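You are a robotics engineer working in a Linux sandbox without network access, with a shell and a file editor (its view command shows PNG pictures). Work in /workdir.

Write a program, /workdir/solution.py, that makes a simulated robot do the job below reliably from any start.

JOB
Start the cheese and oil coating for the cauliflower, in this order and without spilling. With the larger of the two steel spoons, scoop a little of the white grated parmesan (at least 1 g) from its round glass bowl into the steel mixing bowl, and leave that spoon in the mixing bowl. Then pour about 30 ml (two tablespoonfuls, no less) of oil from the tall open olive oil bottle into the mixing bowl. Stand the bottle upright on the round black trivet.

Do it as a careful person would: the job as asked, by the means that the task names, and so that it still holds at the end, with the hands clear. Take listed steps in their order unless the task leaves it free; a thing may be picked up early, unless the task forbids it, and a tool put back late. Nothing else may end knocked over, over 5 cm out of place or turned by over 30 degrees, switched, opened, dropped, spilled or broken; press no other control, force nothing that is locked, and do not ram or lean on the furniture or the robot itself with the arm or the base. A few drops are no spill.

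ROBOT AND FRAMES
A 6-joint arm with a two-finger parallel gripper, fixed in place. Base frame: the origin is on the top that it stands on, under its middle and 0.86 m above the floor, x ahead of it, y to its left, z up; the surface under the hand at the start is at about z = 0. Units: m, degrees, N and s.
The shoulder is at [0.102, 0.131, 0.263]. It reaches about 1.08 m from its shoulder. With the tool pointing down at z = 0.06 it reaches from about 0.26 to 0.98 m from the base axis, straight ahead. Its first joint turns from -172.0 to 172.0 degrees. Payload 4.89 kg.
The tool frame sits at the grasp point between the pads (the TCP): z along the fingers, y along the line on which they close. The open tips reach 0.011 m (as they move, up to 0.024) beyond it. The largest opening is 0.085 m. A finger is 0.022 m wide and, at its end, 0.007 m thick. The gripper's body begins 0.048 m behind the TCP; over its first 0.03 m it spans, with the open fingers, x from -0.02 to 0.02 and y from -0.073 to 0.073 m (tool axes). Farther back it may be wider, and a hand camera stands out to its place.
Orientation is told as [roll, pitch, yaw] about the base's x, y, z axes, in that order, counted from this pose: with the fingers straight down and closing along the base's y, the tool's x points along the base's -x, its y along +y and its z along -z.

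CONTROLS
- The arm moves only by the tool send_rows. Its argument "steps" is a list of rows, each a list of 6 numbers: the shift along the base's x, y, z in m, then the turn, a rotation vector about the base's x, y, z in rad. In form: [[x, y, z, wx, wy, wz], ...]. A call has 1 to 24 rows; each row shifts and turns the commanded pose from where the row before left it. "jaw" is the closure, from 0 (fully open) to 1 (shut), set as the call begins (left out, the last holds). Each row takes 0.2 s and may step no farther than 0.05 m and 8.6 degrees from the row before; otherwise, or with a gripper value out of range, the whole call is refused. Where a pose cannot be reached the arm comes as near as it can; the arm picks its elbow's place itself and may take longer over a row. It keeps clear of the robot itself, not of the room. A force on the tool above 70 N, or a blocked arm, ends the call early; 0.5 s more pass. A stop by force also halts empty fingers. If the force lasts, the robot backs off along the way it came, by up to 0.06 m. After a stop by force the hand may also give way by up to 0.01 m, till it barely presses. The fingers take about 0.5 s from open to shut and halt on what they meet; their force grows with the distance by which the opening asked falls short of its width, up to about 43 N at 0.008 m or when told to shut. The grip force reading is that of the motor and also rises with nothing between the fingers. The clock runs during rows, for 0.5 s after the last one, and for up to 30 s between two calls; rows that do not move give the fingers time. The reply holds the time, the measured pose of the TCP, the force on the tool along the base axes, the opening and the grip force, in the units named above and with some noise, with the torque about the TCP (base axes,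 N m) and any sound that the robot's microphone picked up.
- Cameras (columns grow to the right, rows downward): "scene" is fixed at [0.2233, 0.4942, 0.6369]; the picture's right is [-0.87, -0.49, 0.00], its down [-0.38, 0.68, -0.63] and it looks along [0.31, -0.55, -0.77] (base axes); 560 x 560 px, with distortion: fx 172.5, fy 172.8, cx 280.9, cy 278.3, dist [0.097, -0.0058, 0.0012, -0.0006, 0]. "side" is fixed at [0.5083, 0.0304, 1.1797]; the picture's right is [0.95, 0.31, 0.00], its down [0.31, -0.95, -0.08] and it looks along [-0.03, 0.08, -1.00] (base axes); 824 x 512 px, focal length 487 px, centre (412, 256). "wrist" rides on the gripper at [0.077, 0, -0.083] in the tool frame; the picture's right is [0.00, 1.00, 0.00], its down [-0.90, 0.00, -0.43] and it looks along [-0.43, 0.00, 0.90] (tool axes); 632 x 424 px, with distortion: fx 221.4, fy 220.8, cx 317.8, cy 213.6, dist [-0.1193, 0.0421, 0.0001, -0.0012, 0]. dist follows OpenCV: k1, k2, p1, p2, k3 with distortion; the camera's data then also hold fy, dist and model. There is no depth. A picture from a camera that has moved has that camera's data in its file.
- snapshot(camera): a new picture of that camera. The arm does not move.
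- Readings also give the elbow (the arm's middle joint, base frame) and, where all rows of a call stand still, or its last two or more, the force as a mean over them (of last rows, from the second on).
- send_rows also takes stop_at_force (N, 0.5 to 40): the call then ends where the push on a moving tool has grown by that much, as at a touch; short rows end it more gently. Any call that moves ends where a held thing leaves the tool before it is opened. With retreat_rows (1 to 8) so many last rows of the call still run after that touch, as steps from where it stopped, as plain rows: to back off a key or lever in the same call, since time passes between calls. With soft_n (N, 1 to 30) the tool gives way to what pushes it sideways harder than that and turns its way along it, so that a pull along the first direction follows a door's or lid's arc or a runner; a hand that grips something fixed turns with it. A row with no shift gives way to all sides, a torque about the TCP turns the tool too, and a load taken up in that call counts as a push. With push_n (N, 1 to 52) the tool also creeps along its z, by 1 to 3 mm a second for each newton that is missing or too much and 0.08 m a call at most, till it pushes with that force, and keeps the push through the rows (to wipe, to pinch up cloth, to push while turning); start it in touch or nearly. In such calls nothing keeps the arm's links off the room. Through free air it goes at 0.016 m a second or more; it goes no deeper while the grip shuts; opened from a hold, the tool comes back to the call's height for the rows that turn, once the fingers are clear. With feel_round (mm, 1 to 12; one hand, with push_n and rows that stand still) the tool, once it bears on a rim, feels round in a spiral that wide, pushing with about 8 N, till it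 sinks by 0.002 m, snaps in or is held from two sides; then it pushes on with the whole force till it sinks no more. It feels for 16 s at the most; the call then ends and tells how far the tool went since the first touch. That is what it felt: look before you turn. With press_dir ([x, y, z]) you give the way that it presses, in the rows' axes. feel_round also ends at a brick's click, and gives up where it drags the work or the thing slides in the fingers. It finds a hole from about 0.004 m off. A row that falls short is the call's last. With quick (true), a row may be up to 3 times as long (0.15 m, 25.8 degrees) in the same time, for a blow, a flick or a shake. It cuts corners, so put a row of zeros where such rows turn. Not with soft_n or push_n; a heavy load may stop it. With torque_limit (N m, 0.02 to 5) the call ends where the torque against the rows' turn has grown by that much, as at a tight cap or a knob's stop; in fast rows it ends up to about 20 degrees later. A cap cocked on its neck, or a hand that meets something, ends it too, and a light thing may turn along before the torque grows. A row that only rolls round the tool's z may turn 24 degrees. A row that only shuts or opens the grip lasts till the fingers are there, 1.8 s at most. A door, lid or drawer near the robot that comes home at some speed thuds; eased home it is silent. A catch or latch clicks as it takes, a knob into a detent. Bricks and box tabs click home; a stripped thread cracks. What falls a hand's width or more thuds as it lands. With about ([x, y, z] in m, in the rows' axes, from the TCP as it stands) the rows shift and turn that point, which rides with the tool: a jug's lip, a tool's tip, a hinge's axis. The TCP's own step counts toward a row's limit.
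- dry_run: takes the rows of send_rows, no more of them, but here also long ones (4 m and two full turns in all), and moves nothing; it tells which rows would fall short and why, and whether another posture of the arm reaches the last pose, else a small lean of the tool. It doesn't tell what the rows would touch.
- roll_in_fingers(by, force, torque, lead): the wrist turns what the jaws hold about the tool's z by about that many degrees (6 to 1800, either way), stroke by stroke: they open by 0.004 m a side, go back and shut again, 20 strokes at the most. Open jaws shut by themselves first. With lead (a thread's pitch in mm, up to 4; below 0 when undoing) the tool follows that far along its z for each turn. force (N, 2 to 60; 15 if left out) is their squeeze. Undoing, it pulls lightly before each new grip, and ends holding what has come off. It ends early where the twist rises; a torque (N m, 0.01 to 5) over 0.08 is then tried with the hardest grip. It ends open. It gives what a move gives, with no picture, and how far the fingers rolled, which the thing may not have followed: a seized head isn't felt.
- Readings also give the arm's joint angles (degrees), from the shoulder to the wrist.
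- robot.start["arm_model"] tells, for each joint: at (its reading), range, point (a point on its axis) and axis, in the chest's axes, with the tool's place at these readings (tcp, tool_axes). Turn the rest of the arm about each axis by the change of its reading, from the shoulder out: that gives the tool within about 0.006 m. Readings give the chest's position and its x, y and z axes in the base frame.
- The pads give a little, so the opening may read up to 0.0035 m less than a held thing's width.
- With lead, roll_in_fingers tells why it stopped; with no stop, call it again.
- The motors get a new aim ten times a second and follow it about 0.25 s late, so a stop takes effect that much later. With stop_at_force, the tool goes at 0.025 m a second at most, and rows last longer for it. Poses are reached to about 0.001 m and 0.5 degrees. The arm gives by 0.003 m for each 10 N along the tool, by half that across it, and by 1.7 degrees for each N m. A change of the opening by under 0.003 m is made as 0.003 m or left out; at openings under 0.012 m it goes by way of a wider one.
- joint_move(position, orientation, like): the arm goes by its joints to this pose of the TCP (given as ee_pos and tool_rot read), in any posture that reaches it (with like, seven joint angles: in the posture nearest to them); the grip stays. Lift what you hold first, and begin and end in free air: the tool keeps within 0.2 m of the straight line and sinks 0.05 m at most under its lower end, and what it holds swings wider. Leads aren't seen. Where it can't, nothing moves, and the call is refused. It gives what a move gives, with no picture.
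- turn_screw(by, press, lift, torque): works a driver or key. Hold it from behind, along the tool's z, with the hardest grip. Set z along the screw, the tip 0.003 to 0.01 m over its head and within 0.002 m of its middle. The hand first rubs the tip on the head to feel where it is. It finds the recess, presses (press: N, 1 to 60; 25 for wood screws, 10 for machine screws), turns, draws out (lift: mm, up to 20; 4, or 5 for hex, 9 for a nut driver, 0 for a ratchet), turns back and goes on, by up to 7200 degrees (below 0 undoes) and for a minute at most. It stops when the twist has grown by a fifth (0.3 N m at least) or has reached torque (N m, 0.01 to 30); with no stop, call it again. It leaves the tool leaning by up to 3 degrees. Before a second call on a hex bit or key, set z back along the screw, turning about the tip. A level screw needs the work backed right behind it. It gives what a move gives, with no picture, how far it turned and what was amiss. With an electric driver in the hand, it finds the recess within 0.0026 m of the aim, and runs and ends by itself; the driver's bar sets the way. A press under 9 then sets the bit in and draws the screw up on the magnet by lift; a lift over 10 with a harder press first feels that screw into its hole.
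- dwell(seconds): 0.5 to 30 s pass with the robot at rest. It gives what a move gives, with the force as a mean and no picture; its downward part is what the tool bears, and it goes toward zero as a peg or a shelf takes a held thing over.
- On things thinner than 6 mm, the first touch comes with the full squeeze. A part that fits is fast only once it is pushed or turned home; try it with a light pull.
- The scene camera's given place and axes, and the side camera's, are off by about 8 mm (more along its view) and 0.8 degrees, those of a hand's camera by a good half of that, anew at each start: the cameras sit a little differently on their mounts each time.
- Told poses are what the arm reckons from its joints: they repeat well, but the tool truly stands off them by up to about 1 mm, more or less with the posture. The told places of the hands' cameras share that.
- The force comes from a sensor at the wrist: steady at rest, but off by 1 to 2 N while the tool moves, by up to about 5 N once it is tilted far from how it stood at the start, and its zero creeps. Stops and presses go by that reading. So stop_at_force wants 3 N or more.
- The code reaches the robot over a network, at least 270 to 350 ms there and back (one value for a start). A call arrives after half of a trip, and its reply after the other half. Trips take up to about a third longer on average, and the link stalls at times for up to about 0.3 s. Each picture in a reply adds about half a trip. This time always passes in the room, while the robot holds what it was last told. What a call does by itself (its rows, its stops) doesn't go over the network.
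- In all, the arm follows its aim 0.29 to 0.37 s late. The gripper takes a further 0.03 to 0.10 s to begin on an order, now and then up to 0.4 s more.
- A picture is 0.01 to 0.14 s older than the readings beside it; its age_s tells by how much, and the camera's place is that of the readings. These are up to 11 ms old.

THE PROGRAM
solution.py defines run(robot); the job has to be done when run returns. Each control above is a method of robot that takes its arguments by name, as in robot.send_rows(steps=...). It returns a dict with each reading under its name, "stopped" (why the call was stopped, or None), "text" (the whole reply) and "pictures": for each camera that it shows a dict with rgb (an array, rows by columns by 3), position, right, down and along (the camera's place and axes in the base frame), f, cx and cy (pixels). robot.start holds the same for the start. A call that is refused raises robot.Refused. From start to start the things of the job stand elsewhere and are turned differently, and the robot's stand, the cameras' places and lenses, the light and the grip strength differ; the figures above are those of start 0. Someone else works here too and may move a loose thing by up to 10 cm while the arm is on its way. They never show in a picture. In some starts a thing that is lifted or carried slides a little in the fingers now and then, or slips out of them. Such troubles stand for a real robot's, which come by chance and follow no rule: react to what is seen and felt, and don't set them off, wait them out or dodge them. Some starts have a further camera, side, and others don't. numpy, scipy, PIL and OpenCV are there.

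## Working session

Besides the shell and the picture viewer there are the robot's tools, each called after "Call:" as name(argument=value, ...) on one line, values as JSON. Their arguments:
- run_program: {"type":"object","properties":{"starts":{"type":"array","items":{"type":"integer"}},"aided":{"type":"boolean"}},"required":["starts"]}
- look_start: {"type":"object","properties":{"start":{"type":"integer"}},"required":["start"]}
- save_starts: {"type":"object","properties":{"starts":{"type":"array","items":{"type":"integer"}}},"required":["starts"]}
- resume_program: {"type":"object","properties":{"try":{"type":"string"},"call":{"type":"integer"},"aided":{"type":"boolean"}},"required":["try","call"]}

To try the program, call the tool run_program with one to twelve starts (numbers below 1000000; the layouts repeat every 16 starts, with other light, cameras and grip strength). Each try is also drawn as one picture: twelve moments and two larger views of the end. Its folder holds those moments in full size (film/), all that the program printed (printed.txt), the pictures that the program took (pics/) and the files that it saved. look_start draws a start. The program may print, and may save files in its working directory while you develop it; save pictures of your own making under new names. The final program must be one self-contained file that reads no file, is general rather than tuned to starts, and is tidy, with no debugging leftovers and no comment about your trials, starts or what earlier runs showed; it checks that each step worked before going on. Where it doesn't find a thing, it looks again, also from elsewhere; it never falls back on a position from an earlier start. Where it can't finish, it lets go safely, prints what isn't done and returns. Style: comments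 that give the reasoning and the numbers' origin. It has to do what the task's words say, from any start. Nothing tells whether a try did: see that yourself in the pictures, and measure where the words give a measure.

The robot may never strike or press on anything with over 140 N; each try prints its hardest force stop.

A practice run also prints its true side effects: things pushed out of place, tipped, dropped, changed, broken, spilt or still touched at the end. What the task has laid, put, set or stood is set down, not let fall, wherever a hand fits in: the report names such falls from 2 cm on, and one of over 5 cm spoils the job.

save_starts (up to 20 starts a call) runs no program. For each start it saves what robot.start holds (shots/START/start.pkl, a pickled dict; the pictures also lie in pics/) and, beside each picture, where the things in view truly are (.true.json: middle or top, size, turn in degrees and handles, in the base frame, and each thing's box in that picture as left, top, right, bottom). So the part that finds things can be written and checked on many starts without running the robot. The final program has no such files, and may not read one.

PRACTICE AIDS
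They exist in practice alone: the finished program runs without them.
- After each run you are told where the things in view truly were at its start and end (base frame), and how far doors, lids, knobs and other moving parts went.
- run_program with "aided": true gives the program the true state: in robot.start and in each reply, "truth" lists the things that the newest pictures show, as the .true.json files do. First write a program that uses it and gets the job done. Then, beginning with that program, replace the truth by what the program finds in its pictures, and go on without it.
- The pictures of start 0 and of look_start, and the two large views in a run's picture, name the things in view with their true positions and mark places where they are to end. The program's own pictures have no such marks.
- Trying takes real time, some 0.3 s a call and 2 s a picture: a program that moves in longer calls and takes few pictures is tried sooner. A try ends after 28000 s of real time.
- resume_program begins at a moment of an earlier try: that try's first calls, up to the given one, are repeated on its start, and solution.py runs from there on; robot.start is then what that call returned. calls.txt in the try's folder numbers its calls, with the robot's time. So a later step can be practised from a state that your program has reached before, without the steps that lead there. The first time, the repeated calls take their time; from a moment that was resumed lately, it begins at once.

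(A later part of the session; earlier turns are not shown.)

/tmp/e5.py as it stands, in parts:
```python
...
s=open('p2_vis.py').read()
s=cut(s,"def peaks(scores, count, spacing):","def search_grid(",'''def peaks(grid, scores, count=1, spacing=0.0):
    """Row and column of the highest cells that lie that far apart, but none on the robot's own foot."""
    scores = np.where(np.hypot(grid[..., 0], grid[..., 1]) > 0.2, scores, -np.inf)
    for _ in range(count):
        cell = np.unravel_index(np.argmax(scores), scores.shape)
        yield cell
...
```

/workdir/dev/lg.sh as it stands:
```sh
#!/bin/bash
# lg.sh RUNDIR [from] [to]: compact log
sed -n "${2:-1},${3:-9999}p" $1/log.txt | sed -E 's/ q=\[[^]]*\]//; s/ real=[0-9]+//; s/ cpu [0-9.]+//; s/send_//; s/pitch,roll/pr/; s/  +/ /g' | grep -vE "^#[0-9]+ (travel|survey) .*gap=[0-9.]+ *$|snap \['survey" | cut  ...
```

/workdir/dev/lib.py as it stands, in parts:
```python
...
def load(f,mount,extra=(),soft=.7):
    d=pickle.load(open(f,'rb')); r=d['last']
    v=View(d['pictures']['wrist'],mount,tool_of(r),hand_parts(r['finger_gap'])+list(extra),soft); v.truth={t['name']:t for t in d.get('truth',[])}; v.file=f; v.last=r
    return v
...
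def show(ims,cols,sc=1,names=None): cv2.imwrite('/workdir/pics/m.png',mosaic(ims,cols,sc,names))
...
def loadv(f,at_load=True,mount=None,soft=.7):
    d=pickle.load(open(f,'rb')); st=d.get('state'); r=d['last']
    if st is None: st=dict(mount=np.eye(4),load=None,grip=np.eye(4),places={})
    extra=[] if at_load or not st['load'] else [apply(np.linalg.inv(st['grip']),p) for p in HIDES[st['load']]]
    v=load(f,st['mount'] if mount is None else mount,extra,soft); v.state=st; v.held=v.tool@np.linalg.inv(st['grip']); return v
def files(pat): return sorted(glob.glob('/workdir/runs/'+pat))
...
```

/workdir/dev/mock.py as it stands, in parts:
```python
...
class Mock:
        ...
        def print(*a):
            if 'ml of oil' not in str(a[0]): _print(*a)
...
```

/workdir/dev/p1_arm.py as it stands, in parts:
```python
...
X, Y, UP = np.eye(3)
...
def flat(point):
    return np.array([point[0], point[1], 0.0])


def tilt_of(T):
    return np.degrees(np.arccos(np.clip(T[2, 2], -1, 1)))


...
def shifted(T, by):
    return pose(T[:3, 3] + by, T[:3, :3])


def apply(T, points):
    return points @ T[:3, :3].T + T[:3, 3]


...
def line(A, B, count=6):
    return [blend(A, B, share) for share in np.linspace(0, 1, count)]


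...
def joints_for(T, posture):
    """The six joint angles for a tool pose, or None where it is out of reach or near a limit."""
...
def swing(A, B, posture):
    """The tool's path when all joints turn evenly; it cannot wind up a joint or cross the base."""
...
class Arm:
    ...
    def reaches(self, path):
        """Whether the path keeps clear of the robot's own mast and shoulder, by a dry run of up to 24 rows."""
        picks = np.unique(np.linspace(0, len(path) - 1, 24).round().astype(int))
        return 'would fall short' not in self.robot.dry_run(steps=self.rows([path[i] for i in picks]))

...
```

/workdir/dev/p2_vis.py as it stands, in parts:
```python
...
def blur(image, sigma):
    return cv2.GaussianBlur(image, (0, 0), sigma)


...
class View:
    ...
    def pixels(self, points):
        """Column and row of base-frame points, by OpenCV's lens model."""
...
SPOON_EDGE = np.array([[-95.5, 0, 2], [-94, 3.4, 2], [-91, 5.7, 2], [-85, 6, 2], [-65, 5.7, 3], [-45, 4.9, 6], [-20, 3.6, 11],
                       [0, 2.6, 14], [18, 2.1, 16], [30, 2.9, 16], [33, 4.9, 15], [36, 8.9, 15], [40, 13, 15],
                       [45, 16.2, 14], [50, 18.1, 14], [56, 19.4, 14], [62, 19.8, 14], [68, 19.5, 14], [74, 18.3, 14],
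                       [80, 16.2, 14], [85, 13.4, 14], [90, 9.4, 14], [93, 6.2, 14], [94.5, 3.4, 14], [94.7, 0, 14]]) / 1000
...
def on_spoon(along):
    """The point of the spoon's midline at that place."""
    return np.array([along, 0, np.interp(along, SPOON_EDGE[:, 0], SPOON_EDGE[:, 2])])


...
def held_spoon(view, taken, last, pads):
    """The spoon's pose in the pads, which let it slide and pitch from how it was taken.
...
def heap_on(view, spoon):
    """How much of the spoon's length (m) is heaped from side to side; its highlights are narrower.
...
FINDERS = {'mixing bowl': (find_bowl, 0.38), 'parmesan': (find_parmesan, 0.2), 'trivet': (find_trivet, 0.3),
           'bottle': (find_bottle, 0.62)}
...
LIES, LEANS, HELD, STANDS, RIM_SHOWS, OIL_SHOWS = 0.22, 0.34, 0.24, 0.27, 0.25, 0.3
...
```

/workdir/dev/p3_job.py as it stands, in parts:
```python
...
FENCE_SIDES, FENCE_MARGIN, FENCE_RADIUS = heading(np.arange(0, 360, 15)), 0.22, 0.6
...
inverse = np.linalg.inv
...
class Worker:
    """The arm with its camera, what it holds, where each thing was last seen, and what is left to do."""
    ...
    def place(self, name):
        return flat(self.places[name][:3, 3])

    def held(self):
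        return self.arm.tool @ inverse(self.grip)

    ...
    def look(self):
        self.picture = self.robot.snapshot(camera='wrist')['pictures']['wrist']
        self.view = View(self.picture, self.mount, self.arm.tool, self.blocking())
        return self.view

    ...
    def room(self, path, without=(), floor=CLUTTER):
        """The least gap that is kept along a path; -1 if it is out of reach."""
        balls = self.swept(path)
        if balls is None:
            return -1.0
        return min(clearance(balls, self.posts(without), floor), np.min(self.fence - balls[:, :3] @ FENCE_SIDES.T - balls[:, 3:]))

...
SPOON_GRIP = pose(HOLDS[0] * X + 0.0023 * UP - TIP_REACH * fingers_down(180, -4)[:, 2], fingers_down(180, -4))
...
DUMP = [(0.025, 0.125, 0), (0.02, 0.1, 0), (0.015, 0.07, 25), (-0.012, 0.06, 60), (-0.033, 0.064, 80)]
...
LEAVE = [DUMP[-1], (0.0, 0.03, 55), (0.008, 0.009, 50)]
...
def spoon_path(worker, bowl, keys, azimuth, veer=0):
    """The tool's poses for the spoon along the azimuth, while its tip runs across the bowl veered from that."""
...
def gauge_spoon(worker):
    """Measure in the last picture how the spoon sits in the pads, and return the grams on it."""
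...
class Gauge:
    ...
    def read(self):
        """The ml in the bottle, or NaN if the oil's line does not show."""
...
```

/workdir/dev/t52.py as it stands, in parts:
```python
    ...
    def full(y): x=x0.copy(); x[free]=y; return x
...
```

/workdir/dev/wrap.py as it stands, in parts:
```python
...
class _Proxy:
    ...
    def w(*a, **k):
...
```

View /workdir/pics/m1.png

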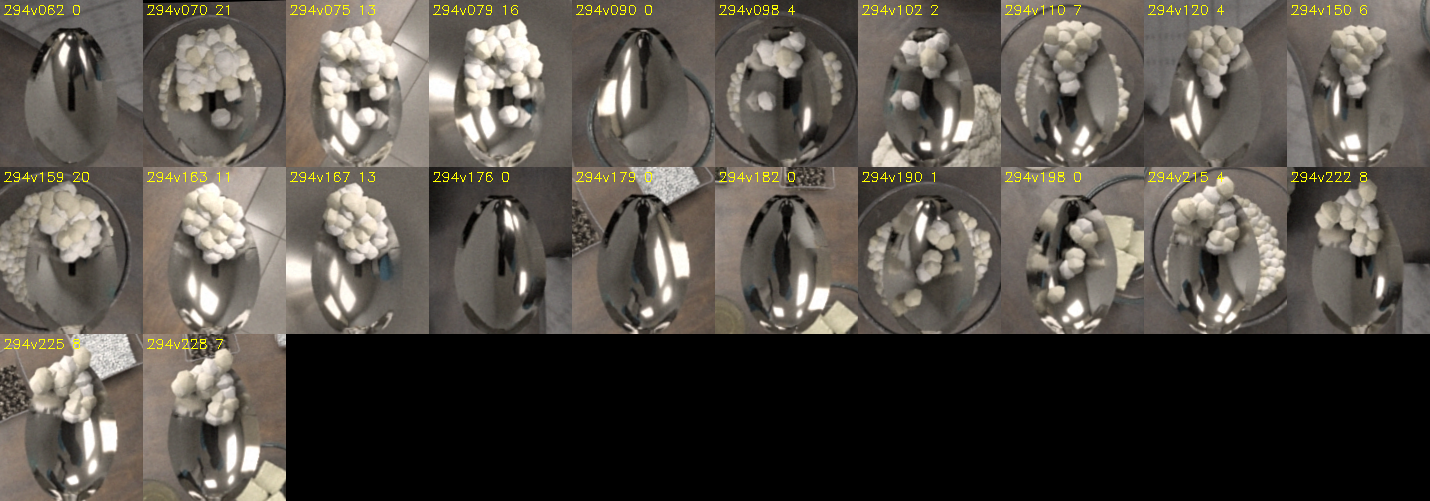

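View /workdir/pics/m.png

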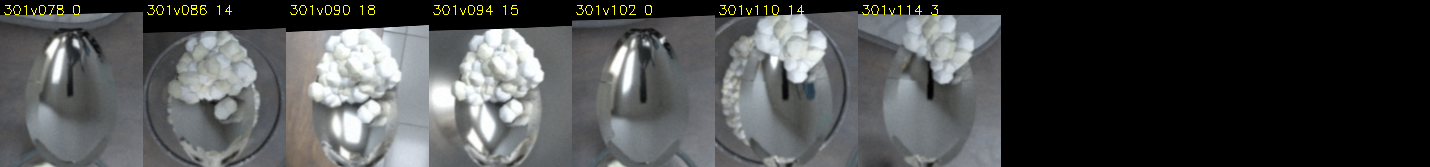

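```bash
cd /workdir/dev; ./lg.sh ../runs/023_start298 | grep -vE "snap" | cut -c1-220 | tail -22; echo; ./lg.sh ../runs/023_start295 | grep -vE "snap|heap_on" | cut -c1-170 | sed -n '7,120p'
```

```text
 GRAMS 0.00 off 2.2 mm 1.2 deg
 fit_rim 0.58 [0.377 0.103 0. ] err=[0 0 0] yaw 0/-45.0 pr 0,0/0
#48 scoop 11 t=88.8 p=[0.3663, 0.0382, 0.1286] F=[-2.9, 1.3, -2.1] gap=0.0087 
#49 scoop 16 t=93.0 p=[0.3682, 0.046, 0.0746] F=[-0.8, 0.2, -1.1] gap=0.0087 
#50 scoop 16 t=97.2 p=[0.3627, 0.0183, 0.1123] F=[0.4, 0.0, -0.8] gap=0.0087 
 held_spoon 0.36 [0.366 0.035 0.089] err=[1 3 2] yaw 80/81.0 pr -8,0/3
 heap_on 0.023
 GRAMS 1.72 off 0.5 mm 9.4 deg
 choose (270, 0, 0, 10) room 0.040
 choose (np.float64(-101.01994425138935), 1, 0) room 0.028
 choose (10, 0) room 0.050
 find mixing bowl 0.46 [ 0.214 -0.283 0. ] err=[-2 3 0] yaw 0/167.0 pr 0,0/0
 held_spoon 0.29 [ 0.111 -0.408 0.177] err=[ 2 -2 2] yaw -49/-49.0 pr -0,0/7
 heap_on 0.03
 GRAMS 2.93 off 0.6 mm 9.9 deg
PRINT Stopped: no pose of the arm has room for the next move. Not done: cheese into the bowl, spoon left in the bowl, oil into the bowl, bottle on the
#56 still_holds 5 t=107.2 p=[0.1022, -0.3977, 0.2024] F=[0.84, 0.0, -1.03] gap=0.0087 
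#59 lay_spoon 5 t=114.2 p=[0.5405, -0.4899, 0.1354] F=[0.4, -0.3, -0.5] gap=0.0087 
#60 lay_spoon 7 t=121.8 p=[0.4403, -0.5264, 0.0289] F=[0.5, -0.4, -0.2] gap=0.0087 
#61 grip 2 t=123.4 p=[0.4403, -0.5264, 0.0289] F=[0.31, -0.49, -0.17] gap=0.0239 
#62 give_up 9 t=126.2 p=[0.4361, -0.5275, 0.1086] F=[0.2, -0.4, -1.1] gap=0.0239 
mount [ 0.4756 6.832 -5.8769]

#22 grip 2 t=40.8 p=[0.171, -0.4695, 0.4297] F=[0.83, -0.04, -0.17] gap=0.024 
 lying_spoons 0.64 [ 0.702 -0.594 0. ] err=[ 2 11 0] yaw -98/-97.0 pr 0,0/0
 lying_spoons 0.49 [ 0.875 -0.369 0. ] err=[175 236 0] yaw 37/-97.0 pr 0,0/0
 spoon_in_space 0.37 [ 0.7 -0.604 0. ] err=[0 1 0] yaw -97/-97.0 pr 0,0/0
 choose 0 room 0.054
 fit_spoon 0.34 [ 0.701 -0.604 0. ] err=[1 1 0] yaw -98/-97.0 pr 0,0/0
#36 grasp_spoon 20 t=65.8 p=[0.7019, -0.5898, 0.0256] F=[0.4, 0.1, 0.1] gap=0.024 
#37 grip 2 t=67.4 p=[0.702, -0.5898, 0.0257] F=[0.53, 0.13, 0.11] gap=0.0087 
#38 pick_spoon 9 t=69.7 p=[0.7019, -0.5901, 0.1204] F=[0.7, 0.0, -0.5] gap=0.0 stopped in row 9: the held thing left the tool; the commanded pose is n
PRINT Trying again: the held thing slipped out of the fingers
#39 still_holds 5 t=71.7 p=[0.7019, -0.5901, 0.1204] F=[0.72, -0.09, -0.36] gap=0.0 
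#40 grip 2 t=73.2 p=[0.7019, -0.5901, 0.1204] F=[0.71, -0.06, -0.38] gap=0.024 
#41 add_cheese 5 t=75.2 p=[0.7019, -0.59, 0.1602] F=[1.0, 0.3, -0.4] gap=0.024 
 lying_spoons 0.84 [ 0.703 -0.572 0. ] err=[-2 2 0] yaw -97/-97.0 pr 0,0/0
 lying_spoons 0.60 [ 0.87 -0.369 0. ] err=[165 205 0] yaw 33/-97.0 pr 0,0/0
 spoon_in_space 0.39 [ 0.704 -0.572 0. ] err=[-1 2 0] yaw -97/-97.0 pr 0,0/0
 choose 0 room 0.071
 fit_spoon 0.35 [ 0.705 -0.573 0. ] err=[0 1 0] yaw -98/-97.0 pr 0,0/0
#55 grasp_spoon 20 t=95.7 p=[0.7065, -0.5592, 0.0264] F=[0.6, -0.1, 0.8] gap=0.024 
#56 grip 2 t=97.2 p=[0.7065, -0.5591, 0.0264] F=[0.47, -0.12, 0.58] gap=0.0 
PRINT Trying again: the fingers shut to 0 mm, which is not the spoon
#57 still_holds 5 t=99.2 p=[0.7066, -0.5591, 0.0264] F=[0.48, -0.12, 0.57] gap=0.0 
#58 grip 2 t=100.7 p=[0.7066, -0.5591, 0.0264] F=[0.44, -0.14, 0.56] gap=0.024 
#59 add_cheese 11 t=103.8 p=[0.7064, -0.5592, 0.1601] F=[0.7, 0.5, -0.5] gap=0.024 
 lying_spoons 0.63 [ 0.621 -0.54 0. ] err=[-2 3 0] yaw -99/-102.0 pr 0,0/14
 lying_spoons 0.43 [ 0.946 -0.395 0. ] err=[323 148 0] yaw 112/-102.0 pr 0,0/14
 spoon_in_space 0.39 [ 0.62 -0.54 -0. ] err=[ 0 2 -1] yaw -101/-102.0 pr -0,-15/14
 choose 0 room 0.142
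 fit_spoon 0.48 [ 0.621 -0.54 -0. ] err=[ 1 3 -1] yaw -102/-102.0 pr -1,-15/14
#73 grasp_spoon 20 t=125.2 p=[0.6299, -0.5273, 0.0287] F=[0.0, -0.3, -0.2] gap=0.024 
#74 grip 2 t=126.7 p=[0.6299, -0.5274, 0.0286] F=[0.25, -0.2, -0.11] gap=0.0087 
#75 pick_spoon 9 t=129.2 p=[0.6299, -0.5274, 0.1261] F=[0.2, 0.2, -0.6] gap=0.0 stopped in row 9: the held thing left the tool; the commanded pose is 
PRINT Trying again: the held thing slipped out of the fingers
#76 still_holds 5 t=131.1 p=[0.6299, -0.5274, 0.1262] F=[0.18, -0.1, -0.75] gap=0.0 
#77 grip 2 t=132.7 p=[0.6299, -0.5274, 0.1261] F=[0.2, -0.09, -0.75] gap=0.024 
#78 add_cheese 5 t=134.6 p=[0.6299, -0.5269, 0.1601] F=[0.2, -0.1, -0.4] gap=0.024 
 lying_spoons 0.83 [ 0.624 -0.513 0. ] err=[-2 1 0] yaw -105/-104.0 pr 0,0/17
 lying_spoons 0.55 [ 0.869 -0.37 0. ] err=[243 144 0] yaw 35/-104.0 pr 0,0/17
 leaning_spoon 0.34 [ 0.458 -0.427 0.058] err=[-167 79 54] yaw -82/-104.0 pr 54,-3/17
 spoon_in_space 0.31 [ 0.627 -0.513 -0.003] err=[ 0 1 -3] yaw -104/-104.0 pr -0,11/17
 choose 0 room 0.185
 fit_spoon 0.45 [ 0.626 -0.513 -0.003] err=[-2 1 -3] yaw -104/-104.0 pr -0,11/17
#92 grasp_spoon 20 t=156.8 p=[0.6247, -0.4985, 0.0288] F=[0.2, 0.0, 0.4] gap=0.024 
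#93 grip 2 t=158.4 p=[0.6246, -0.4984, 0.0288] F=[0.22, 0.05, 0.68] gap=0.0087 
#94 pick_spoon 9 t=161.1 p=[0.6246, -0.4982, 0.1286] F=[0.2, 0.3, -1.0] gap=0.0087 
 held_spoon 0.54 [ 0.624 -0.512 0.096] err=[-1 1 -4] yaw -102/-103.0 pr 0,7/17
 GRAMS 0.00 off 6.1 mm 1.6 deg
 choose (220, 0) room 0.029
 find parmesan 0.37 [ 0.661 -0.04 0. ] err=[ 1 -2 0] yaw 0/-45.0 pr 0,0/0
 held_spoon 0.48 [ 0.754 -0.113 0.123] err=[-1 1 -3] yaw -125/-125.0 pr 2,0/15
 GRAMS 0.00 off 6.0 mm 3.0 deg
 find_cauliflower 0.83 [0.571 0.027 0. ] err=[ 26 -30 1] yaw 0/-45.0 pr 0,0/0
 choose (220, 0) room -0.003
 held_spoon 0.42 [0.718 0.007 0.086] err=[ 0 -1 -3] yaw -141/-139.0 pr 0,0/14
 GRAMS 0.00 off 6.4 mm 2.9 deg
 fit_rim 0.53 [ 0.659 -0.036 0. ] err=[-1 2 0] yaw 0/-45.0 pr 0,0/0
#104 scoop 11 t=175.7 p=[0.7052, 0.0073, 0.136] F=[-1.4, 1.2, 1.2] gap=0.0087 
#105 scoop 16 t=179.8 p=[0.7033, 0.0044, 0.0821] F=[0.0, 0.6, 0.4] gap=0.0087 
#106 scoop 16 t=184.0 p=[0.7262, 0.0242, 0.1187] F=[0.2, 0.2, -1.0] gap=0.0087 
 held_spoon 0.33 [0.716 0.012 0.087] err=[ 1 -1 -3] yaw -142/-138.0 pr -3,0/15
 GRAMS 1.57 off 6.9 mm 1.2 deg
 choose (270, 14, 0, 10) room 0.040
 choose (np.float64(-43.023759159848105), -1, 0) room 0.028
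 choose (230, 0) room 0.081
 find mixing bowl 0.50 [ 0.448 -0.484 0. ] err=[0 3 0] yaw 0/83.0 pr 0,0/0
 held_spoon 0.33 [ 0.387 -0.346 0.158] err=[ 0 0 -3] yaw -159/-156.0 pr -0,-0/19
 GRAMS 3.76 off 6.6 mm 0.2 deg
 choose (230, 0) room 0.081
PRINT Trying again: the held thing slipped out of the fingers
#115 still_holds 5 t=196.8 p=[0.4985, -0.4178, 0.1431] F=[0.21, -0.01, -0.2] gap=0.0024 
#116 grip 2 t=198.3 p=[0.4985, -0.4178, 0.1431] F=[0.18, -0.02, 0.18] gap=0.024 
#117 add_cheese 4 t=200.1 p=[0.4988, -0.4181, 0.1634] F=[0.1, 0.0, -0.5] gap=0.024 
 lying_spoons 0.40 [ 0.544 -0.266 0. ] err=[ 64 192 -49] yaw 68/-129.0 pr 0,0/37
 lying_spoons 0.38 [ 0.594 -0.337 0. ] err=[114 121 -49] yaw -147/-129.0 pr 0,0/37
 leaning_spoon 0.65 [ 0.49 -0.44 0.07] err=[ 6 13 18] yaw -128/-129.0 pr 45,-2/37
 leaning_spoon 0.56 [ 0.483 -0.453 0.047] err=[ 0 0 -4] yaw -129/-129.0 pr 39,-2/37
 choose 0 room 0.198
#130 grasp_spoon 20 t=220.7 p=[0.4802, -0.4577, 0.0769] F=[-0.9, 0.9, 1.7] gap=0.024 
#131 grip 2 t=222.2 p=[0.4801, -0.4577, 0.0768] F=[-1.13, 0.82, 1.86] gap=0.0087 
 !!MOVED small mixing bowl [0.447, -0.487, 0.039] [0.449, -0.485, 0.039]
#132 pick_spoon 9 t=225.0 p=[0.4801, -0.4574, 0.177] F=[-1.2, 1.1, 0.6] gap=0.0093 
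 held_spoon 0.37 [ 0.495 -0.44 0.147] err=[-4 -5 3] yaw 66/53.0 pr 84,-166/93
 GRAMS 0.00 off 19.7 mm 56.8 deg
PRINT Trying again: the spoon sits badly in the fingers
#134 still_holds 5 t=227.8 p=[0.4801, -0.4574, 0.1768] F=[-1.13, 0.99, 0.53] gap=0.0093 
#135 add_cheese 3 t=229.3 p=[0.4801, -0.4574, 0.1768] F=[-1.1, 1.01, 0.55] gap=0.0093 
PRINT Stopped: there is no clear way for the arm. Not done: cheese into the bowl, spoon left in the bowl, oil into the bowl, bottle on the trivet.
#136 still_holds 5 t=231.3 p=[0.4802, -0.4574, 0.1768] F=[-1.07, 1.02, 0.55] gap=0.0093 
 !!MOVED small mixing bowl [0.449, -0.485, 0.039] [0.482, -0.466, 0.052]
#137 give_up 21 t=236.5 p=[0.4797, -0.4579, 0.133] F=[-1.0, 0.8, 1.4] gap=0.0093 
 !!MOVED small mixing bowl [0.482, -0.466, 0.052] [0.476, -0.458, 0.052]
#138 give_up 21 t=238.1 p=[0.4796, -0.4582, 0.131] F=[-0.5, 0.6, 1.9] gap=0.0093 stopped in row 4: the force on the tool changed by as much as was ask
 !!MOVED small mixing bowl [0.476, -0.458, 0.052] [0.473, -0.455, 0.052]
#139 grip 2 t=239.7 p=[0.4806, -0.4575, 0.1312] F=[-0.95, 0.82, 1.67] gap=0.0336 
#140 give_up 9 t=242.4 p=[0.4599, -0.4848, 0.2013] F=[-0.9, 1.0, 1.5] gap=0.0336 
mount [-2.3931 3.3072 -9.15 ]
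```

```bash
cd /workdir/dev; cat > st.py <<'E'
from lib import *
exec(open('/workdir/dev/p3_job.py').read())
class Fake:
    def __init__(s,d): s.start=d['last']; s.d=d
    def snapshot(s,**k): return s.d
    def dry_run(s,**k): return {}
def worker_at(f):
    d=pickle.load(open(f,'rb')); st=d['state']; w=Worker(Fake(d))
    w.mount[:]=st['mount']; w.places=dict(st['places']); w.load=st['load']; w.grip=w.first_grip=st['grip']
    ext=np.array([w.place(n) for n in FINDERS])@FENCE_SIDES.T; w.fence=np.maximum(ext.max(0)+FENCE_MARGIN,FENCE_RADIUS); w.look(); return w
E
cat > t62.py <<'E'
from st import *
f=files('023_start298/v*bring_over*')[-1]; print(f); w=worker_at(f); gauge_spoon(w); print(w.arm.joints, w.arm.tool[:3,3], 'room',w.room([w.arm.aim]), tilt_of(w.held()))
for az in range(0,360,20):
    path=spoon_path(w,'mixing bowl',DUMP+LEAVE,az); r=w.room(path,without=['mixing bowl'],floor=-1)
    if r>-.01:
        goal=path[0]; start=w.arm.aim; out=[]
        for height,inward in ((0, 0), (0.2, 0), (0.28, 0), (0.36, 0), (0.44, 0), (0.3, 0.12), (0.44, 0.12)):
            up, over = (shifted(T, max(height - T[2, 3], 0) * UP - inward * flat(T[:3, 3])) for T in (start, goal))
            p = line(start, up)[1:] + swing(up, over, w.arm.posture)[1:] + line(over, goal)[1:]
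            t=[tilt_of(T @ inverse(w.grip)) for T in p]; out.append('%.0f,%.0f,%.0f/%.3f'%(t[0],max(t),t[-1],w.room(p)))
        print(az,'%.3f'%r,np.round(joints_for(goal,1)),'goal %.3f'%w.room([goal]),out)
E
python3 t62.py; grep -n "#5[0-5]" ../runs/023_start298/log.txt | cut -c1-200
```

```text
/workdir/runs/023_start298/v055_locate-bring_over.pkl
[-100.8   -1.8  129.2  123.8   94.3  128.9] [ 0.102  -0.398   0.2028] room 0.11886967181076395 1.3815853482414187
0 0.042 [-99. -11. 152. 141.  94.  80.] goal 0.027 ['1,1,0/0.027', '1,1,0/0.027', '1,1,0/0.027', '1,1,0/0.027', '1,1,0/0.027', '1,1,0/0.027', '1,1,0/0.027']
60:#50 scoop send_16 t=97.2 real=225 p=[0.3627, 0.0183, 0.1123] q=[-25, -5, 0, 153, 146, 87, 74] F=[0.4, 0.0, -0.8] gap=0.0087  
61:#51 snap ['scoop', 'spoon_over']
68:#54 travel send_21 t=104.2 real=241 p=[0.102, -0.398, 0.2028] q=[-100, -1, 0, 129, 123, 94, 128] F=[0.7, 0.0, -1.0] gap=0.0087  
69:#55 snap ['locate', 'bring_over']
```

```bash
cd /workdir/dev; cat > t62.py <<'E'
from st import *
f=files('023_start298/v*bring_over*')[-1]; w=worker_at(f); 
def rep():
  print(Rotation.from_matrix((inverse(SPOON_GRIP)@w.grip)[:3,:3]).as_rotvec(degrees=True))
  for az in range(0,360,10):
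    path=spoon_path(w,'mixing bowl',DUMP+LEAVE,az); r=w.room(path,without=['mixing bowl'],floor=-1)
    q=[joints_for(T,1) for T in path]
    print(az,'%.3f'%r,''.join('.' if x is not None else 'x' for x in q), end=' | ' if az%30<20 else '\n')
rep(); gauge_spoon(w); rep()
E
python3 t62.py; sed -n 62,78p ../runs/023_start298/log.txt | cut -c1-200
```

```text
[ 0.0012 -9.3936 -0.3479]
0 -1.000 ............xxxx...... | 10 0.050 ...................... | 20 -1.000 ............xxxx......
30 -1.000 ..........xxxxxxx..... | 40 -1.000 ..........xxxxxxx..... | 50 -1.000 ...........xxxxxx.....
60 -1.000 ............xxxx...... | 70 -1.000 ..........xxxxxxxx.... | 80 -1.000 ........xxxx....xxxxxx
90 -1.000 .......xxx.xxxxxx.xxxx | 100 -1.000 .......xxxxxxxxxxxxxxx | 110 -1.000 .......xxxxxxxxxxxxxxx
120 -1.000 .......xxxxxxxxxxxxxxx | 130 -1.000 .......xxxxxxxxxxxxxxx | 140 -1.000 .......xxxxxxxxxxxxxxx
150 -1.000 .......xxxxxxxxxxxxxxx | 160 -1.000 .......xxxxxxxxxxxxxxx | 170 -1.000 ........x...xxxx..xxxx
180 -1.000 ............xxxx...... | 190 -1.000 ............xxxx...... | 200 -1.000 ............xxxx......
210 -1.000 ...........xxxxx...... | 220 -1.000 ...........xxxxxx..... | 230 -1.000 ..........xxxxxxx.....
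240 -1.000 ..........xxxxxxxx.... | 250 -1.000 .........xxxxxxxxxxxxx | 260 -1.000 .......xxxxxxxxxxxxxxx
270 -1.000 xxxxxxxxxxxxxxxxxxxxxx | 280 -1.000 xxxxxxxxxxxxxxxxxxxxxx | 290 -1.000 ........xxxxxxxxxxxxxx
300 -1.000 .........xxxxxxxxxx... | 310 -1.000 ..........xxxxxxx..... | 320 -1.000 ...........xxxxxx.....
330 -1.000 ...........xxxxx...... | 340 -1.000 ............xxxx...... | 350 -1.000 ............xxxx......
[ 0.0026 -8.1183 -0.8022]
0 0.042 ...................... | 10 0.051 ...................... | 20 -1.000 ............xxxx......
30 -1.000 ...........xxxxxx..... | 40 -1.000 ..........xxxxxxx..... | 50 -1.000 ...........xxxxxx.....
60 -1.000 ............xxxx...... | 70 -1.000 ..........xxxxxxxx.... | 80 -1.000 ........xxxx....xxxxxx
90 -1.000 .......xxx.xxxxxx.xxxx | 100 -1.000 .......xxxxxxxxxxxxxxx | 110 -1.000 .......xxxxxxxxxxxxxxx
120 -1.000 .......xxxxxxxxxxxxxxx | 130 -1.000 .......xxxxxxxxxxxxxxx | 140 -1.000 .......xxxxxxxxxxxxxxx
150 -1.000 .......xxxxxxxxxxxxxxx | 160 -1.000 .......xxxxx....xxxxxx | 170 -1.000 ........x...xxxx..xxxx
180 -1.000 ............xxxx...... | 190 -1.000 ............xxxx...... | 200 -1.000 ............xxxx......
210 -1.000 ...........xxxxx...... | 220 -1.000 ...........xxxxxx..... | 230 -1.000 ..........xxxxxxx.....
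240 -1.000 ..........xxxxxxxx.... | 250 -1.000 .........xxxxxxxxxxxxx | 260 -1.000 .......xxxxxxxxxxxxxxx
270 -1.000 xxxxxxxxxxxxxxxxxxxxxx | 280 -1.000 xxxxxxxxxxxxxxxxxxxxxx | 290 -1.000 ........xxxxxxxxxxxxxx
300 -1.000 .........xxxxxxxxx.... | 310 -1.000 ..........xxxxxxx..... | 320 -1.000 ...........xxxxxx.....
330 -1.000 ............xxxx...... | 340 -1.000 ............xxxx...... | 350 -1.000 ............xxxx......
    held_spoon 0.36 [0.366 0.035 0.089] err=[1 3 2] yaw 80/81.0 pitch,roll -8,0/3 cpu 0.4
    heap_on 0.023
    GRAMS 1.72 off 0.5 mm 9.4 deg
    choose (270, 0, 0, 10) room 0.040
    choose (np.float64(-101.01994425138935), 1, 0) room 0.028
    choose (10, 0) room 0.050
#54 travel send_21 t=104.2 real=241 p=[0.102, -0.398, 0.2028] q=[-100, -1, 0, 129, 123, 94, 128] F=[0.7, 0.0, -1.0] gap=0.0087  
#55 snap ['locate', 'bring_over']
    find mixing bowl 0.46 [ 0.214 -0.283  0.   ] err=[-2  3  0] yaw 0/167.0 pitch,roll 0,0/0 cpu 0.1
    held_spoon 0.29 [ 0.111 -0.408  0.177] err=[ 2 -2  2] yaw -49/-49.0 pitch,roll -0,0/7 cpu 0.4
    heap_on 0.03
    GRAMS 2.93 off 0.6 mm 9.9 deg
PRINT Stopped: no pose of the arm has room for the next move. Not done: cheese into the bowl, spoon left in the bowl, oil into the bowl, bottle on the trivet.
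#56 still_holds send_5 t=107.2 real=250 p=[0.1022, -0.3977, 0.2024] q=[-100, -1, 0, 129, 123, 94, 128] F=[0.84, 0.0, -1.03] gap=0.0087  
#58 travel send_18 t=112.2 real=258 p=[0.5405, -0.4895, 0.1752] q=[-58, 33, 0, 88, 122, 86, 101] F=[0.1, -0.5, -1.2] gap=0.0087  
#59 lay_spoon send_5 t=114.2 real=263 p=[0.5405, -0.4899, 0.1354] q=[-58, 36, 0, 90, 127, 86, 101] F=[0.4, -0.3, -0.5] gap=0.0087  
#60 lay_spoon send_7 t=121.8 real=278 p=[0.4403, -0.5264, 0.0289] q=[-67, 42, 0, 99, 141, 86, 92] F=[0.5, -0.4, -0.2] gap=0.0087  
```

```bash
cd /workdir/dev
cat > heap2.py <<'E'
from lib import *
ims=[];nm=[]
for d in files('02[03]_start*'):
  fs=sorted(glob.glob(d+'/v*bring_over-tip*'))[:1] or sorted(glob.glob(d+'/v*locate-bring*'))[-1:]
  for f in fs:
    v=loadv(f,soft=1.2); T,sc=held_spoon(v,v.held,v.held,on_spoon(-.012))
    g=np.stack(np.meshgrid(np.arange(.035,.11,.00036),np.arange(-.03,.03,.00036),indexing='ij'),-1)
    P=np.concatenate([g,np.full(g.shape[:2]+(1,),.016)],-1)[::-1,::-1]
    ims.append(read(v.rgb,v.pixels(apply(T,P)))[:,:,::-1].astype(np.uint8).copy()); nm.append(d.split('start')[-1]+' %.0f'%(1e3*heap_on(v,T)))
show(ims,8,1,nm)
E
python3 heap2.py; ls ../runs/023_start298/film
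```

```text
00_0s.png
01_14s.png
02_21s.png
03_49s.png
04_54s.png
05_67s.png
06_73s.png
07_85s.png
08_93s.png
09_104s.png
10_112s.png
11_126s.png
```

View /workdir/pics/m.png

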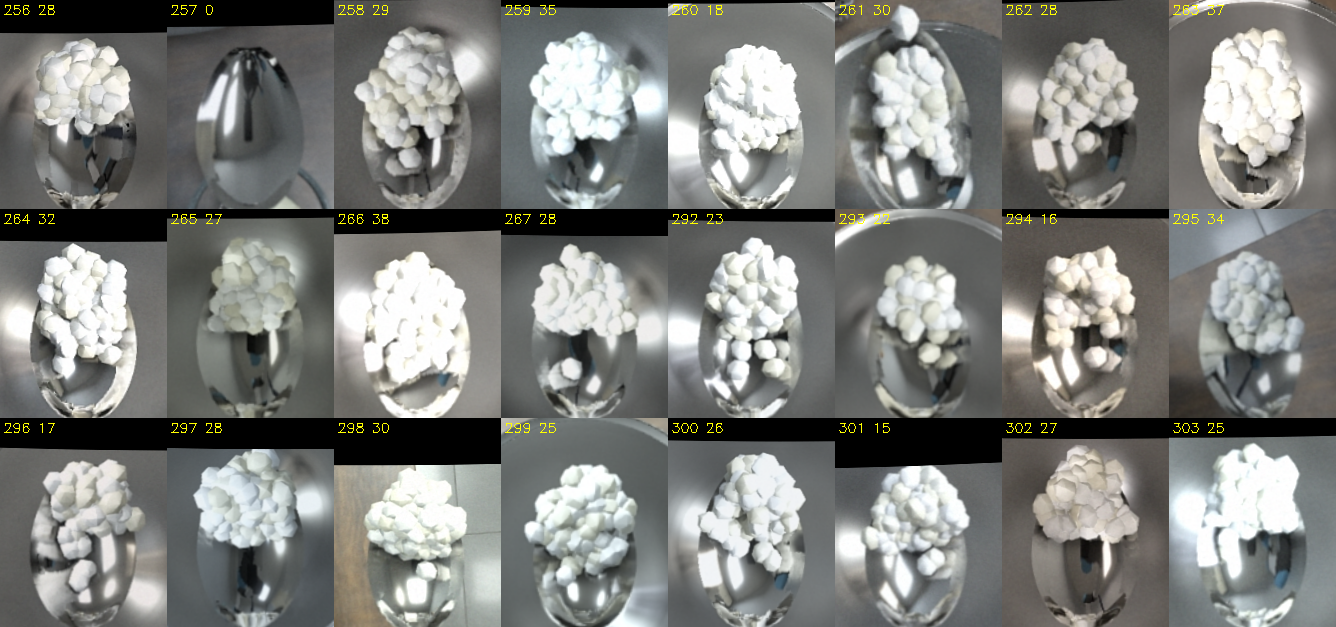

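```bash
cd /workdir/dev; python3 - <<'E'
import cv2
im=cv2.imread('/workdir/runs/023_start298/film.png'); print(im.shape)
im=cv2.imread('/workdir/runs/023_start298/film/11_126s.png'); print(im.shape)
E
cat bowlpics.py
```

```text
(1000, 1280, 3)
(400, 640, 3)
from lib import *
import re
ims=[];nm=[]
for d in files(sys.argv[1]+'_start*'):
    fs=sorted(glob.glob(d+'/v*locate-leave*'))
    if not fs: continue
    v=loadv(fs[-1]); c=flat(v.state['places']['mixing bowl'][:3,3]); g=level_grid(c+.008*UP,.045,.0003)[::-1]
    ims.append(read(v.rgb,v.pixels(g))[:,:,::-1].astype(np.uint8).copy()); nm.append(d.split('start')[-1]+' '+','.join(re.findall(r'CHEESE (\S+)',open(d+'/log.txt').read())))
show(ims,4,1,nm)
```

View /workdir/runs/023_start298/film.png

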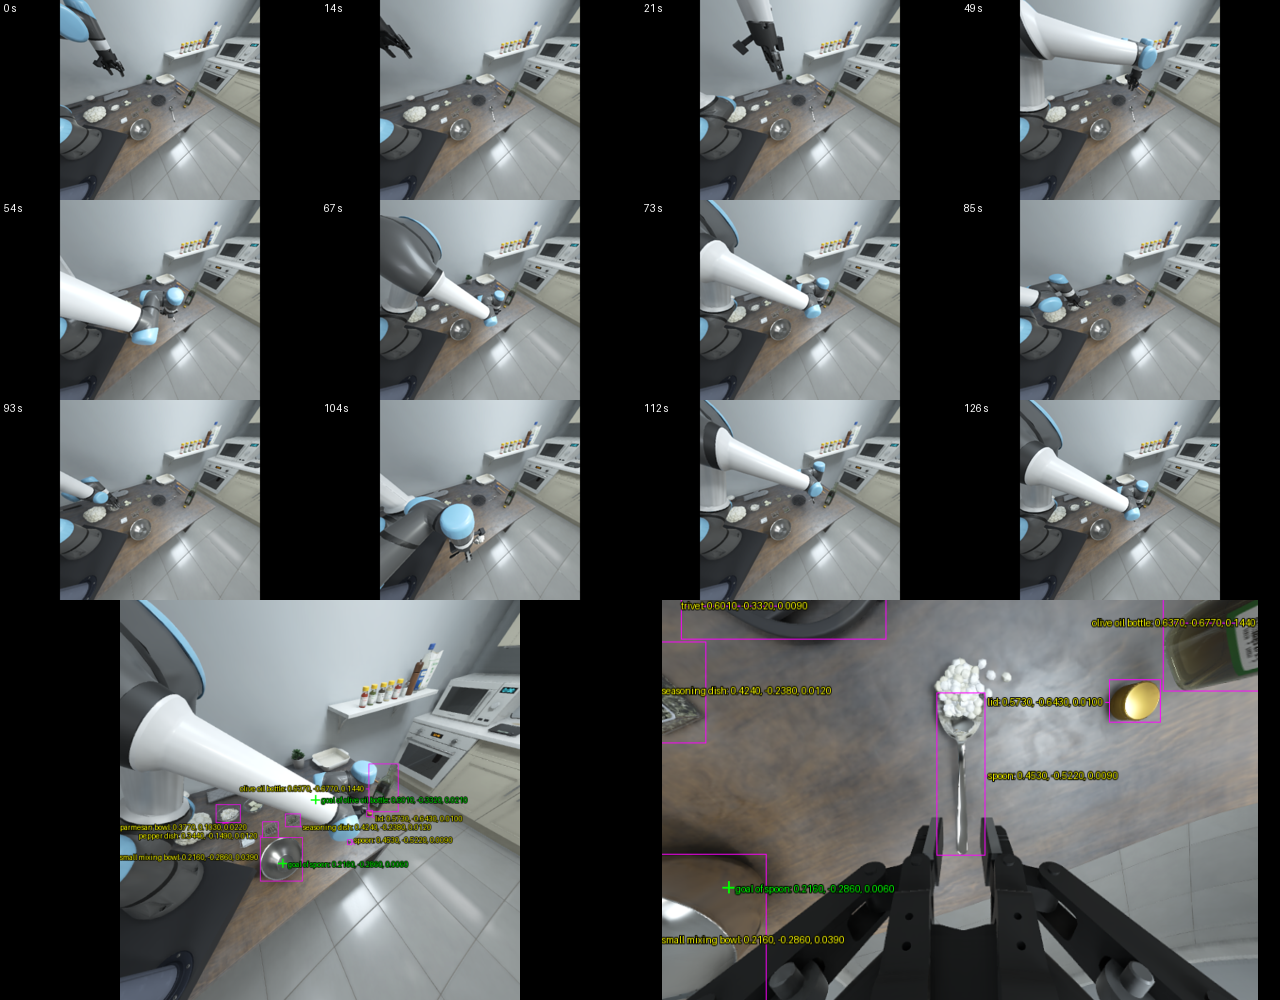

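```bash
cd /workdir/dev; cat > h0.py <<'E'
from lib import *
D=[]
for d in files('02[03]_start*')+files('01[78]_start*'):
    trip=0; st='empty'
    for f in sorted(glob.glob(d+'/v*.pkl')):
        n=f.split('/')[-1]
        if not any(k in n for k in ('pick_spoon','bring_over','_scoop-','_tip_out-')): continue
        v=loadv(f,soft=1.2)
        if v.state['load']!='spoon': continue
        T,sc=held_spoon(v,v.held,v.held,on_spoon(-.012))
        if sc<HELD: continue
        if '_scoop-' in n: trip+=1; st='full'
        elif '_tip_out-' in n: st='dumped'
        elif st=='dumped' or 'pick_spoon' in n: st='empty'
        g=np.stack(np.meshgrid(np.arange(.03,.11,.0005),np.arange(-.03,.0301,.0005),indexing='ij'),-1)
        P=np.concatenate([g,np.full(g.shape[:2]+(1,),.017)],-1)
        D.append(dict(run=d.split('/')[-1],n=n[:4],st=st,trip=trip,im=read(v.rgb,v.pixels(apply(T,P))).astype(np.uint8),white=v.white,old=heap_on(v,T),f=f,T=T))
pickle.dump(D,open('/tmp/heaps.pkl','wb')); print(len(D),{s:sum(x['st']==s for x in D) for s in ('empty','full','dumped')})
E
time python3 h0.py
```

```text
446 {'empty': 179, 'full': 240, 'dumped': 27}
real	2m49.523s
user	2m43.706s
sys	0m5.348s
```

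```bash
cd /workdir/dev; cat > h1.py <<'E'
from lib import *
from itertools import groupby
D=pickle.load(open('/tmp/heaps.pkl','rb'))
xs,ys=np.meshgrid(np.arange(.03,.11,.0005),np.arange(-.03,.0301,.0005),indexing='ij')
inside=(np.abs(ys)<np.interp(xs,*SPOON_EDGE.T[:2],right=-1)-.001)&(xs>.042)
front=(xs>.072)&(xs<.088)&(np.abs(ys)<.007)
def seg(x,k=.75,r=7,lo=.5):
    b=blur(x['im'].min(-1).astype(np.float32),1.5)
    level=max(np.median(b[front]),lo*x['white']/k)
    m=((b>k*level)&inside).astype(np.uint8)
    m=cv2.morphologyEx(m,cv2.MORPH_CLOSE,np.ones((3,3)))
    m=cv2.morphologyEx(m,cv2.MORPH_OPEN,cv2.getStructuringElement(cv2.MORPH_ELLIPSE,(2*r+1,2*r+1)))
    return m
def ev(**kw):
    for x in D: x['m']=seg(x,**kw); x['a']=x['m'].sum()/4
    e=[x['a'] for x in D if x['st']=='empty']; d=[x['a'] for x in D if x['st']=='dumped']
    G=[[x['a'] for x in g] for k,g in groupby([x for x in D if x['st']=='full'],lambda x:(x['run'],x['trip']))]
    G=[g for g in G if len(g)>=3 and np.median(g)>300]
    print(kw,'empty',np.percentile(e,[50,90,97,100]).round(),'dumped',np.percentile(d,[50,90,100]).round(),'spread',np.percentile([np.ptp(g)/np.median(g) for g in G],[50,75,90]).round(2),'median',np.median([np.median(g) for g in G]))
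def view(L,cols=12):
    ims=[]
    for x in L:
        im=x['im'][:,:,::-1].copy(); cv2.drawContours(im,cv2.findContours(x['m'],cv2.RETR_LIST,cv2.CHAIN_APPROX_NONE)[0],-1,(0,0,255),1); ims.append(im[::-1,::-1].copy())
    show(ims,cols,1,[x['run'][-3:]+' %d'%x['a'] for x in L])
if __name__=='__main__':
    for k in (.65,.72,.8):
        for r in (7,10,13):
            for lo in (.45,.55): ev(k=k,r=r,lo=lo)
E
python3 h1.py
```

```text
{'k': 0.65, 'r': 7, 'lo': 0.45} empty [ 500.  822. 1016. 1463.] dumped [ 294.  599. 1448.] spread [0.2  0.35 0.66] median 732.75
{'k': 0.65, 'r': 7, 'lo': 0.55} empty [ 235.  535.  635. 1435.] dumped [   0.  243. 1448.] spread [0.21 0.34 0.41] median 735.625
{'k': 0.65, 'r': 10, 'lo': 0.45} empty [ 376.  687.  909. 1456.] dumped [ 152.  356. 1442.] spread [0.22 0.34 0.81] median 652.3125
{'k': 0.65, 'r': 10, 'lo': 0.55} empty [ 154.  421.  550. 1428.] dumped [   0.  176. 1442.] spread [0.27 0.41 0.62] median 704.75
{'k': 0.65, 'r': 13, 'lo': 0.45} empty [ 180.  460.  692. 1451.] dumped [   0.  239. 1425.] spread [0.22 0.43 0.9 ] median 647.75
{'k': 0.65, 'r': 13, 'lo': 0.55} empty [   0.  221.  357. 1415.] dumped [   0.   92. 1425.] spread [0.25 0.51 0.78] median 649.5
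{'k': 0.72, 'r': 7, 'lo': 0.45} empty [ 490.  775. 1016. 1430.] dumped [ 250.  599. 1364.] spread [0.23 0.46 0.76] median 658.375
{'k': 0.72, 'r': 7, 'lo': 0.55} empty [ 235.  506.  623. 1430.] dumped [   0.  203. 1364.] spread [0.19 0.31 0.51] median 661.625
{'k': 0.72, 'r': 10, 'lo': 0.45} empty [ 369.  674.  909. 1425.] dumped [ 152.  356. 1333.] spread [0.31 0.47 0.83] median 558.4375
{'k': 0.72, 'r': 10, 'lo': 0.55} empty [ 154.  393.  508. 1425.] dumped [   0.  147. 1333.] spread [0.33 0.51 0.6 ] median 630.5
{'k': 0.72, 'r': 13, 'lo': 0.45} empty [ 177.  452.  692. 1414.] dumped [   0.  204. 1228.] spread [0.25 0.58 0.79] median 617.0
{'k': 0.72, 'r': 13, 'lo': 0.55} empty [   0.  215.  343. 1414.] dumped [   0.    0. 1228.] spread [0.36 0.66 1.03] median 617.0
{'k': 0.8, 'r': 7, 'lo': 0.45} empty [ 477.  750. 1016. 1344.] dumped [ 210.  599. 1144.] spread [0.34 0.46 0.77] median 583.125
{'k': 0.8, 'r': 7, 'lo': 0.55} empty [ 235.  452.  588. 1344.] dumped [   0.  190. 1144.] spread [0.29 0.4  0.48] median 584.5
{'k': 0.8, 'r': 10, 'lo': 0.45} empty [ 354.  641.  909. 1323.] dumped [152. 356. 976.] spread [0.34 0.56 1.  ] median 471.75
{'k': 0.8, 'r': 10, 'lo': 0.55} empty [ 154.  336.  495. 1323.] dumped [  0. 138. 976.] spread [0.35 0.56 1.07] median 494.5
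{'k': 0.8, 'r': 13, 'lo': 0.45} empty [ 171.  450.  692. 1076.] dumped [  0. 204. 831.] spread [0.5  0.75 1.35] median 447.5
{'k': 0.8, 'r': 13, 'lo': 0.55} empty [   0.  185.  298. 1076.] dumped [  0.   0. 831.] spread [0.5  1.05 1.27] median 473.75
```

```bash
cd /workdir/dev; cat > h2.py <<'E'
from h1 import *
ev(k=.65,r=10,lo=.55)
E=sorted([x for x in D if x['st']!='full'],key=lambda x:-x['a'])[:24]
F=[x for x in D if x['st']=='full']; F=F[::7][:36]
view(E+F)
E
python3 h2.py
```

```text
{'k': 0.65, 'r': 10, 'lo': 0.55} empty [ 154.  421.  550. 1428.] dumped [   0.  176. 1442.] spread [0.27 0.41 0.62] median 704.75
```

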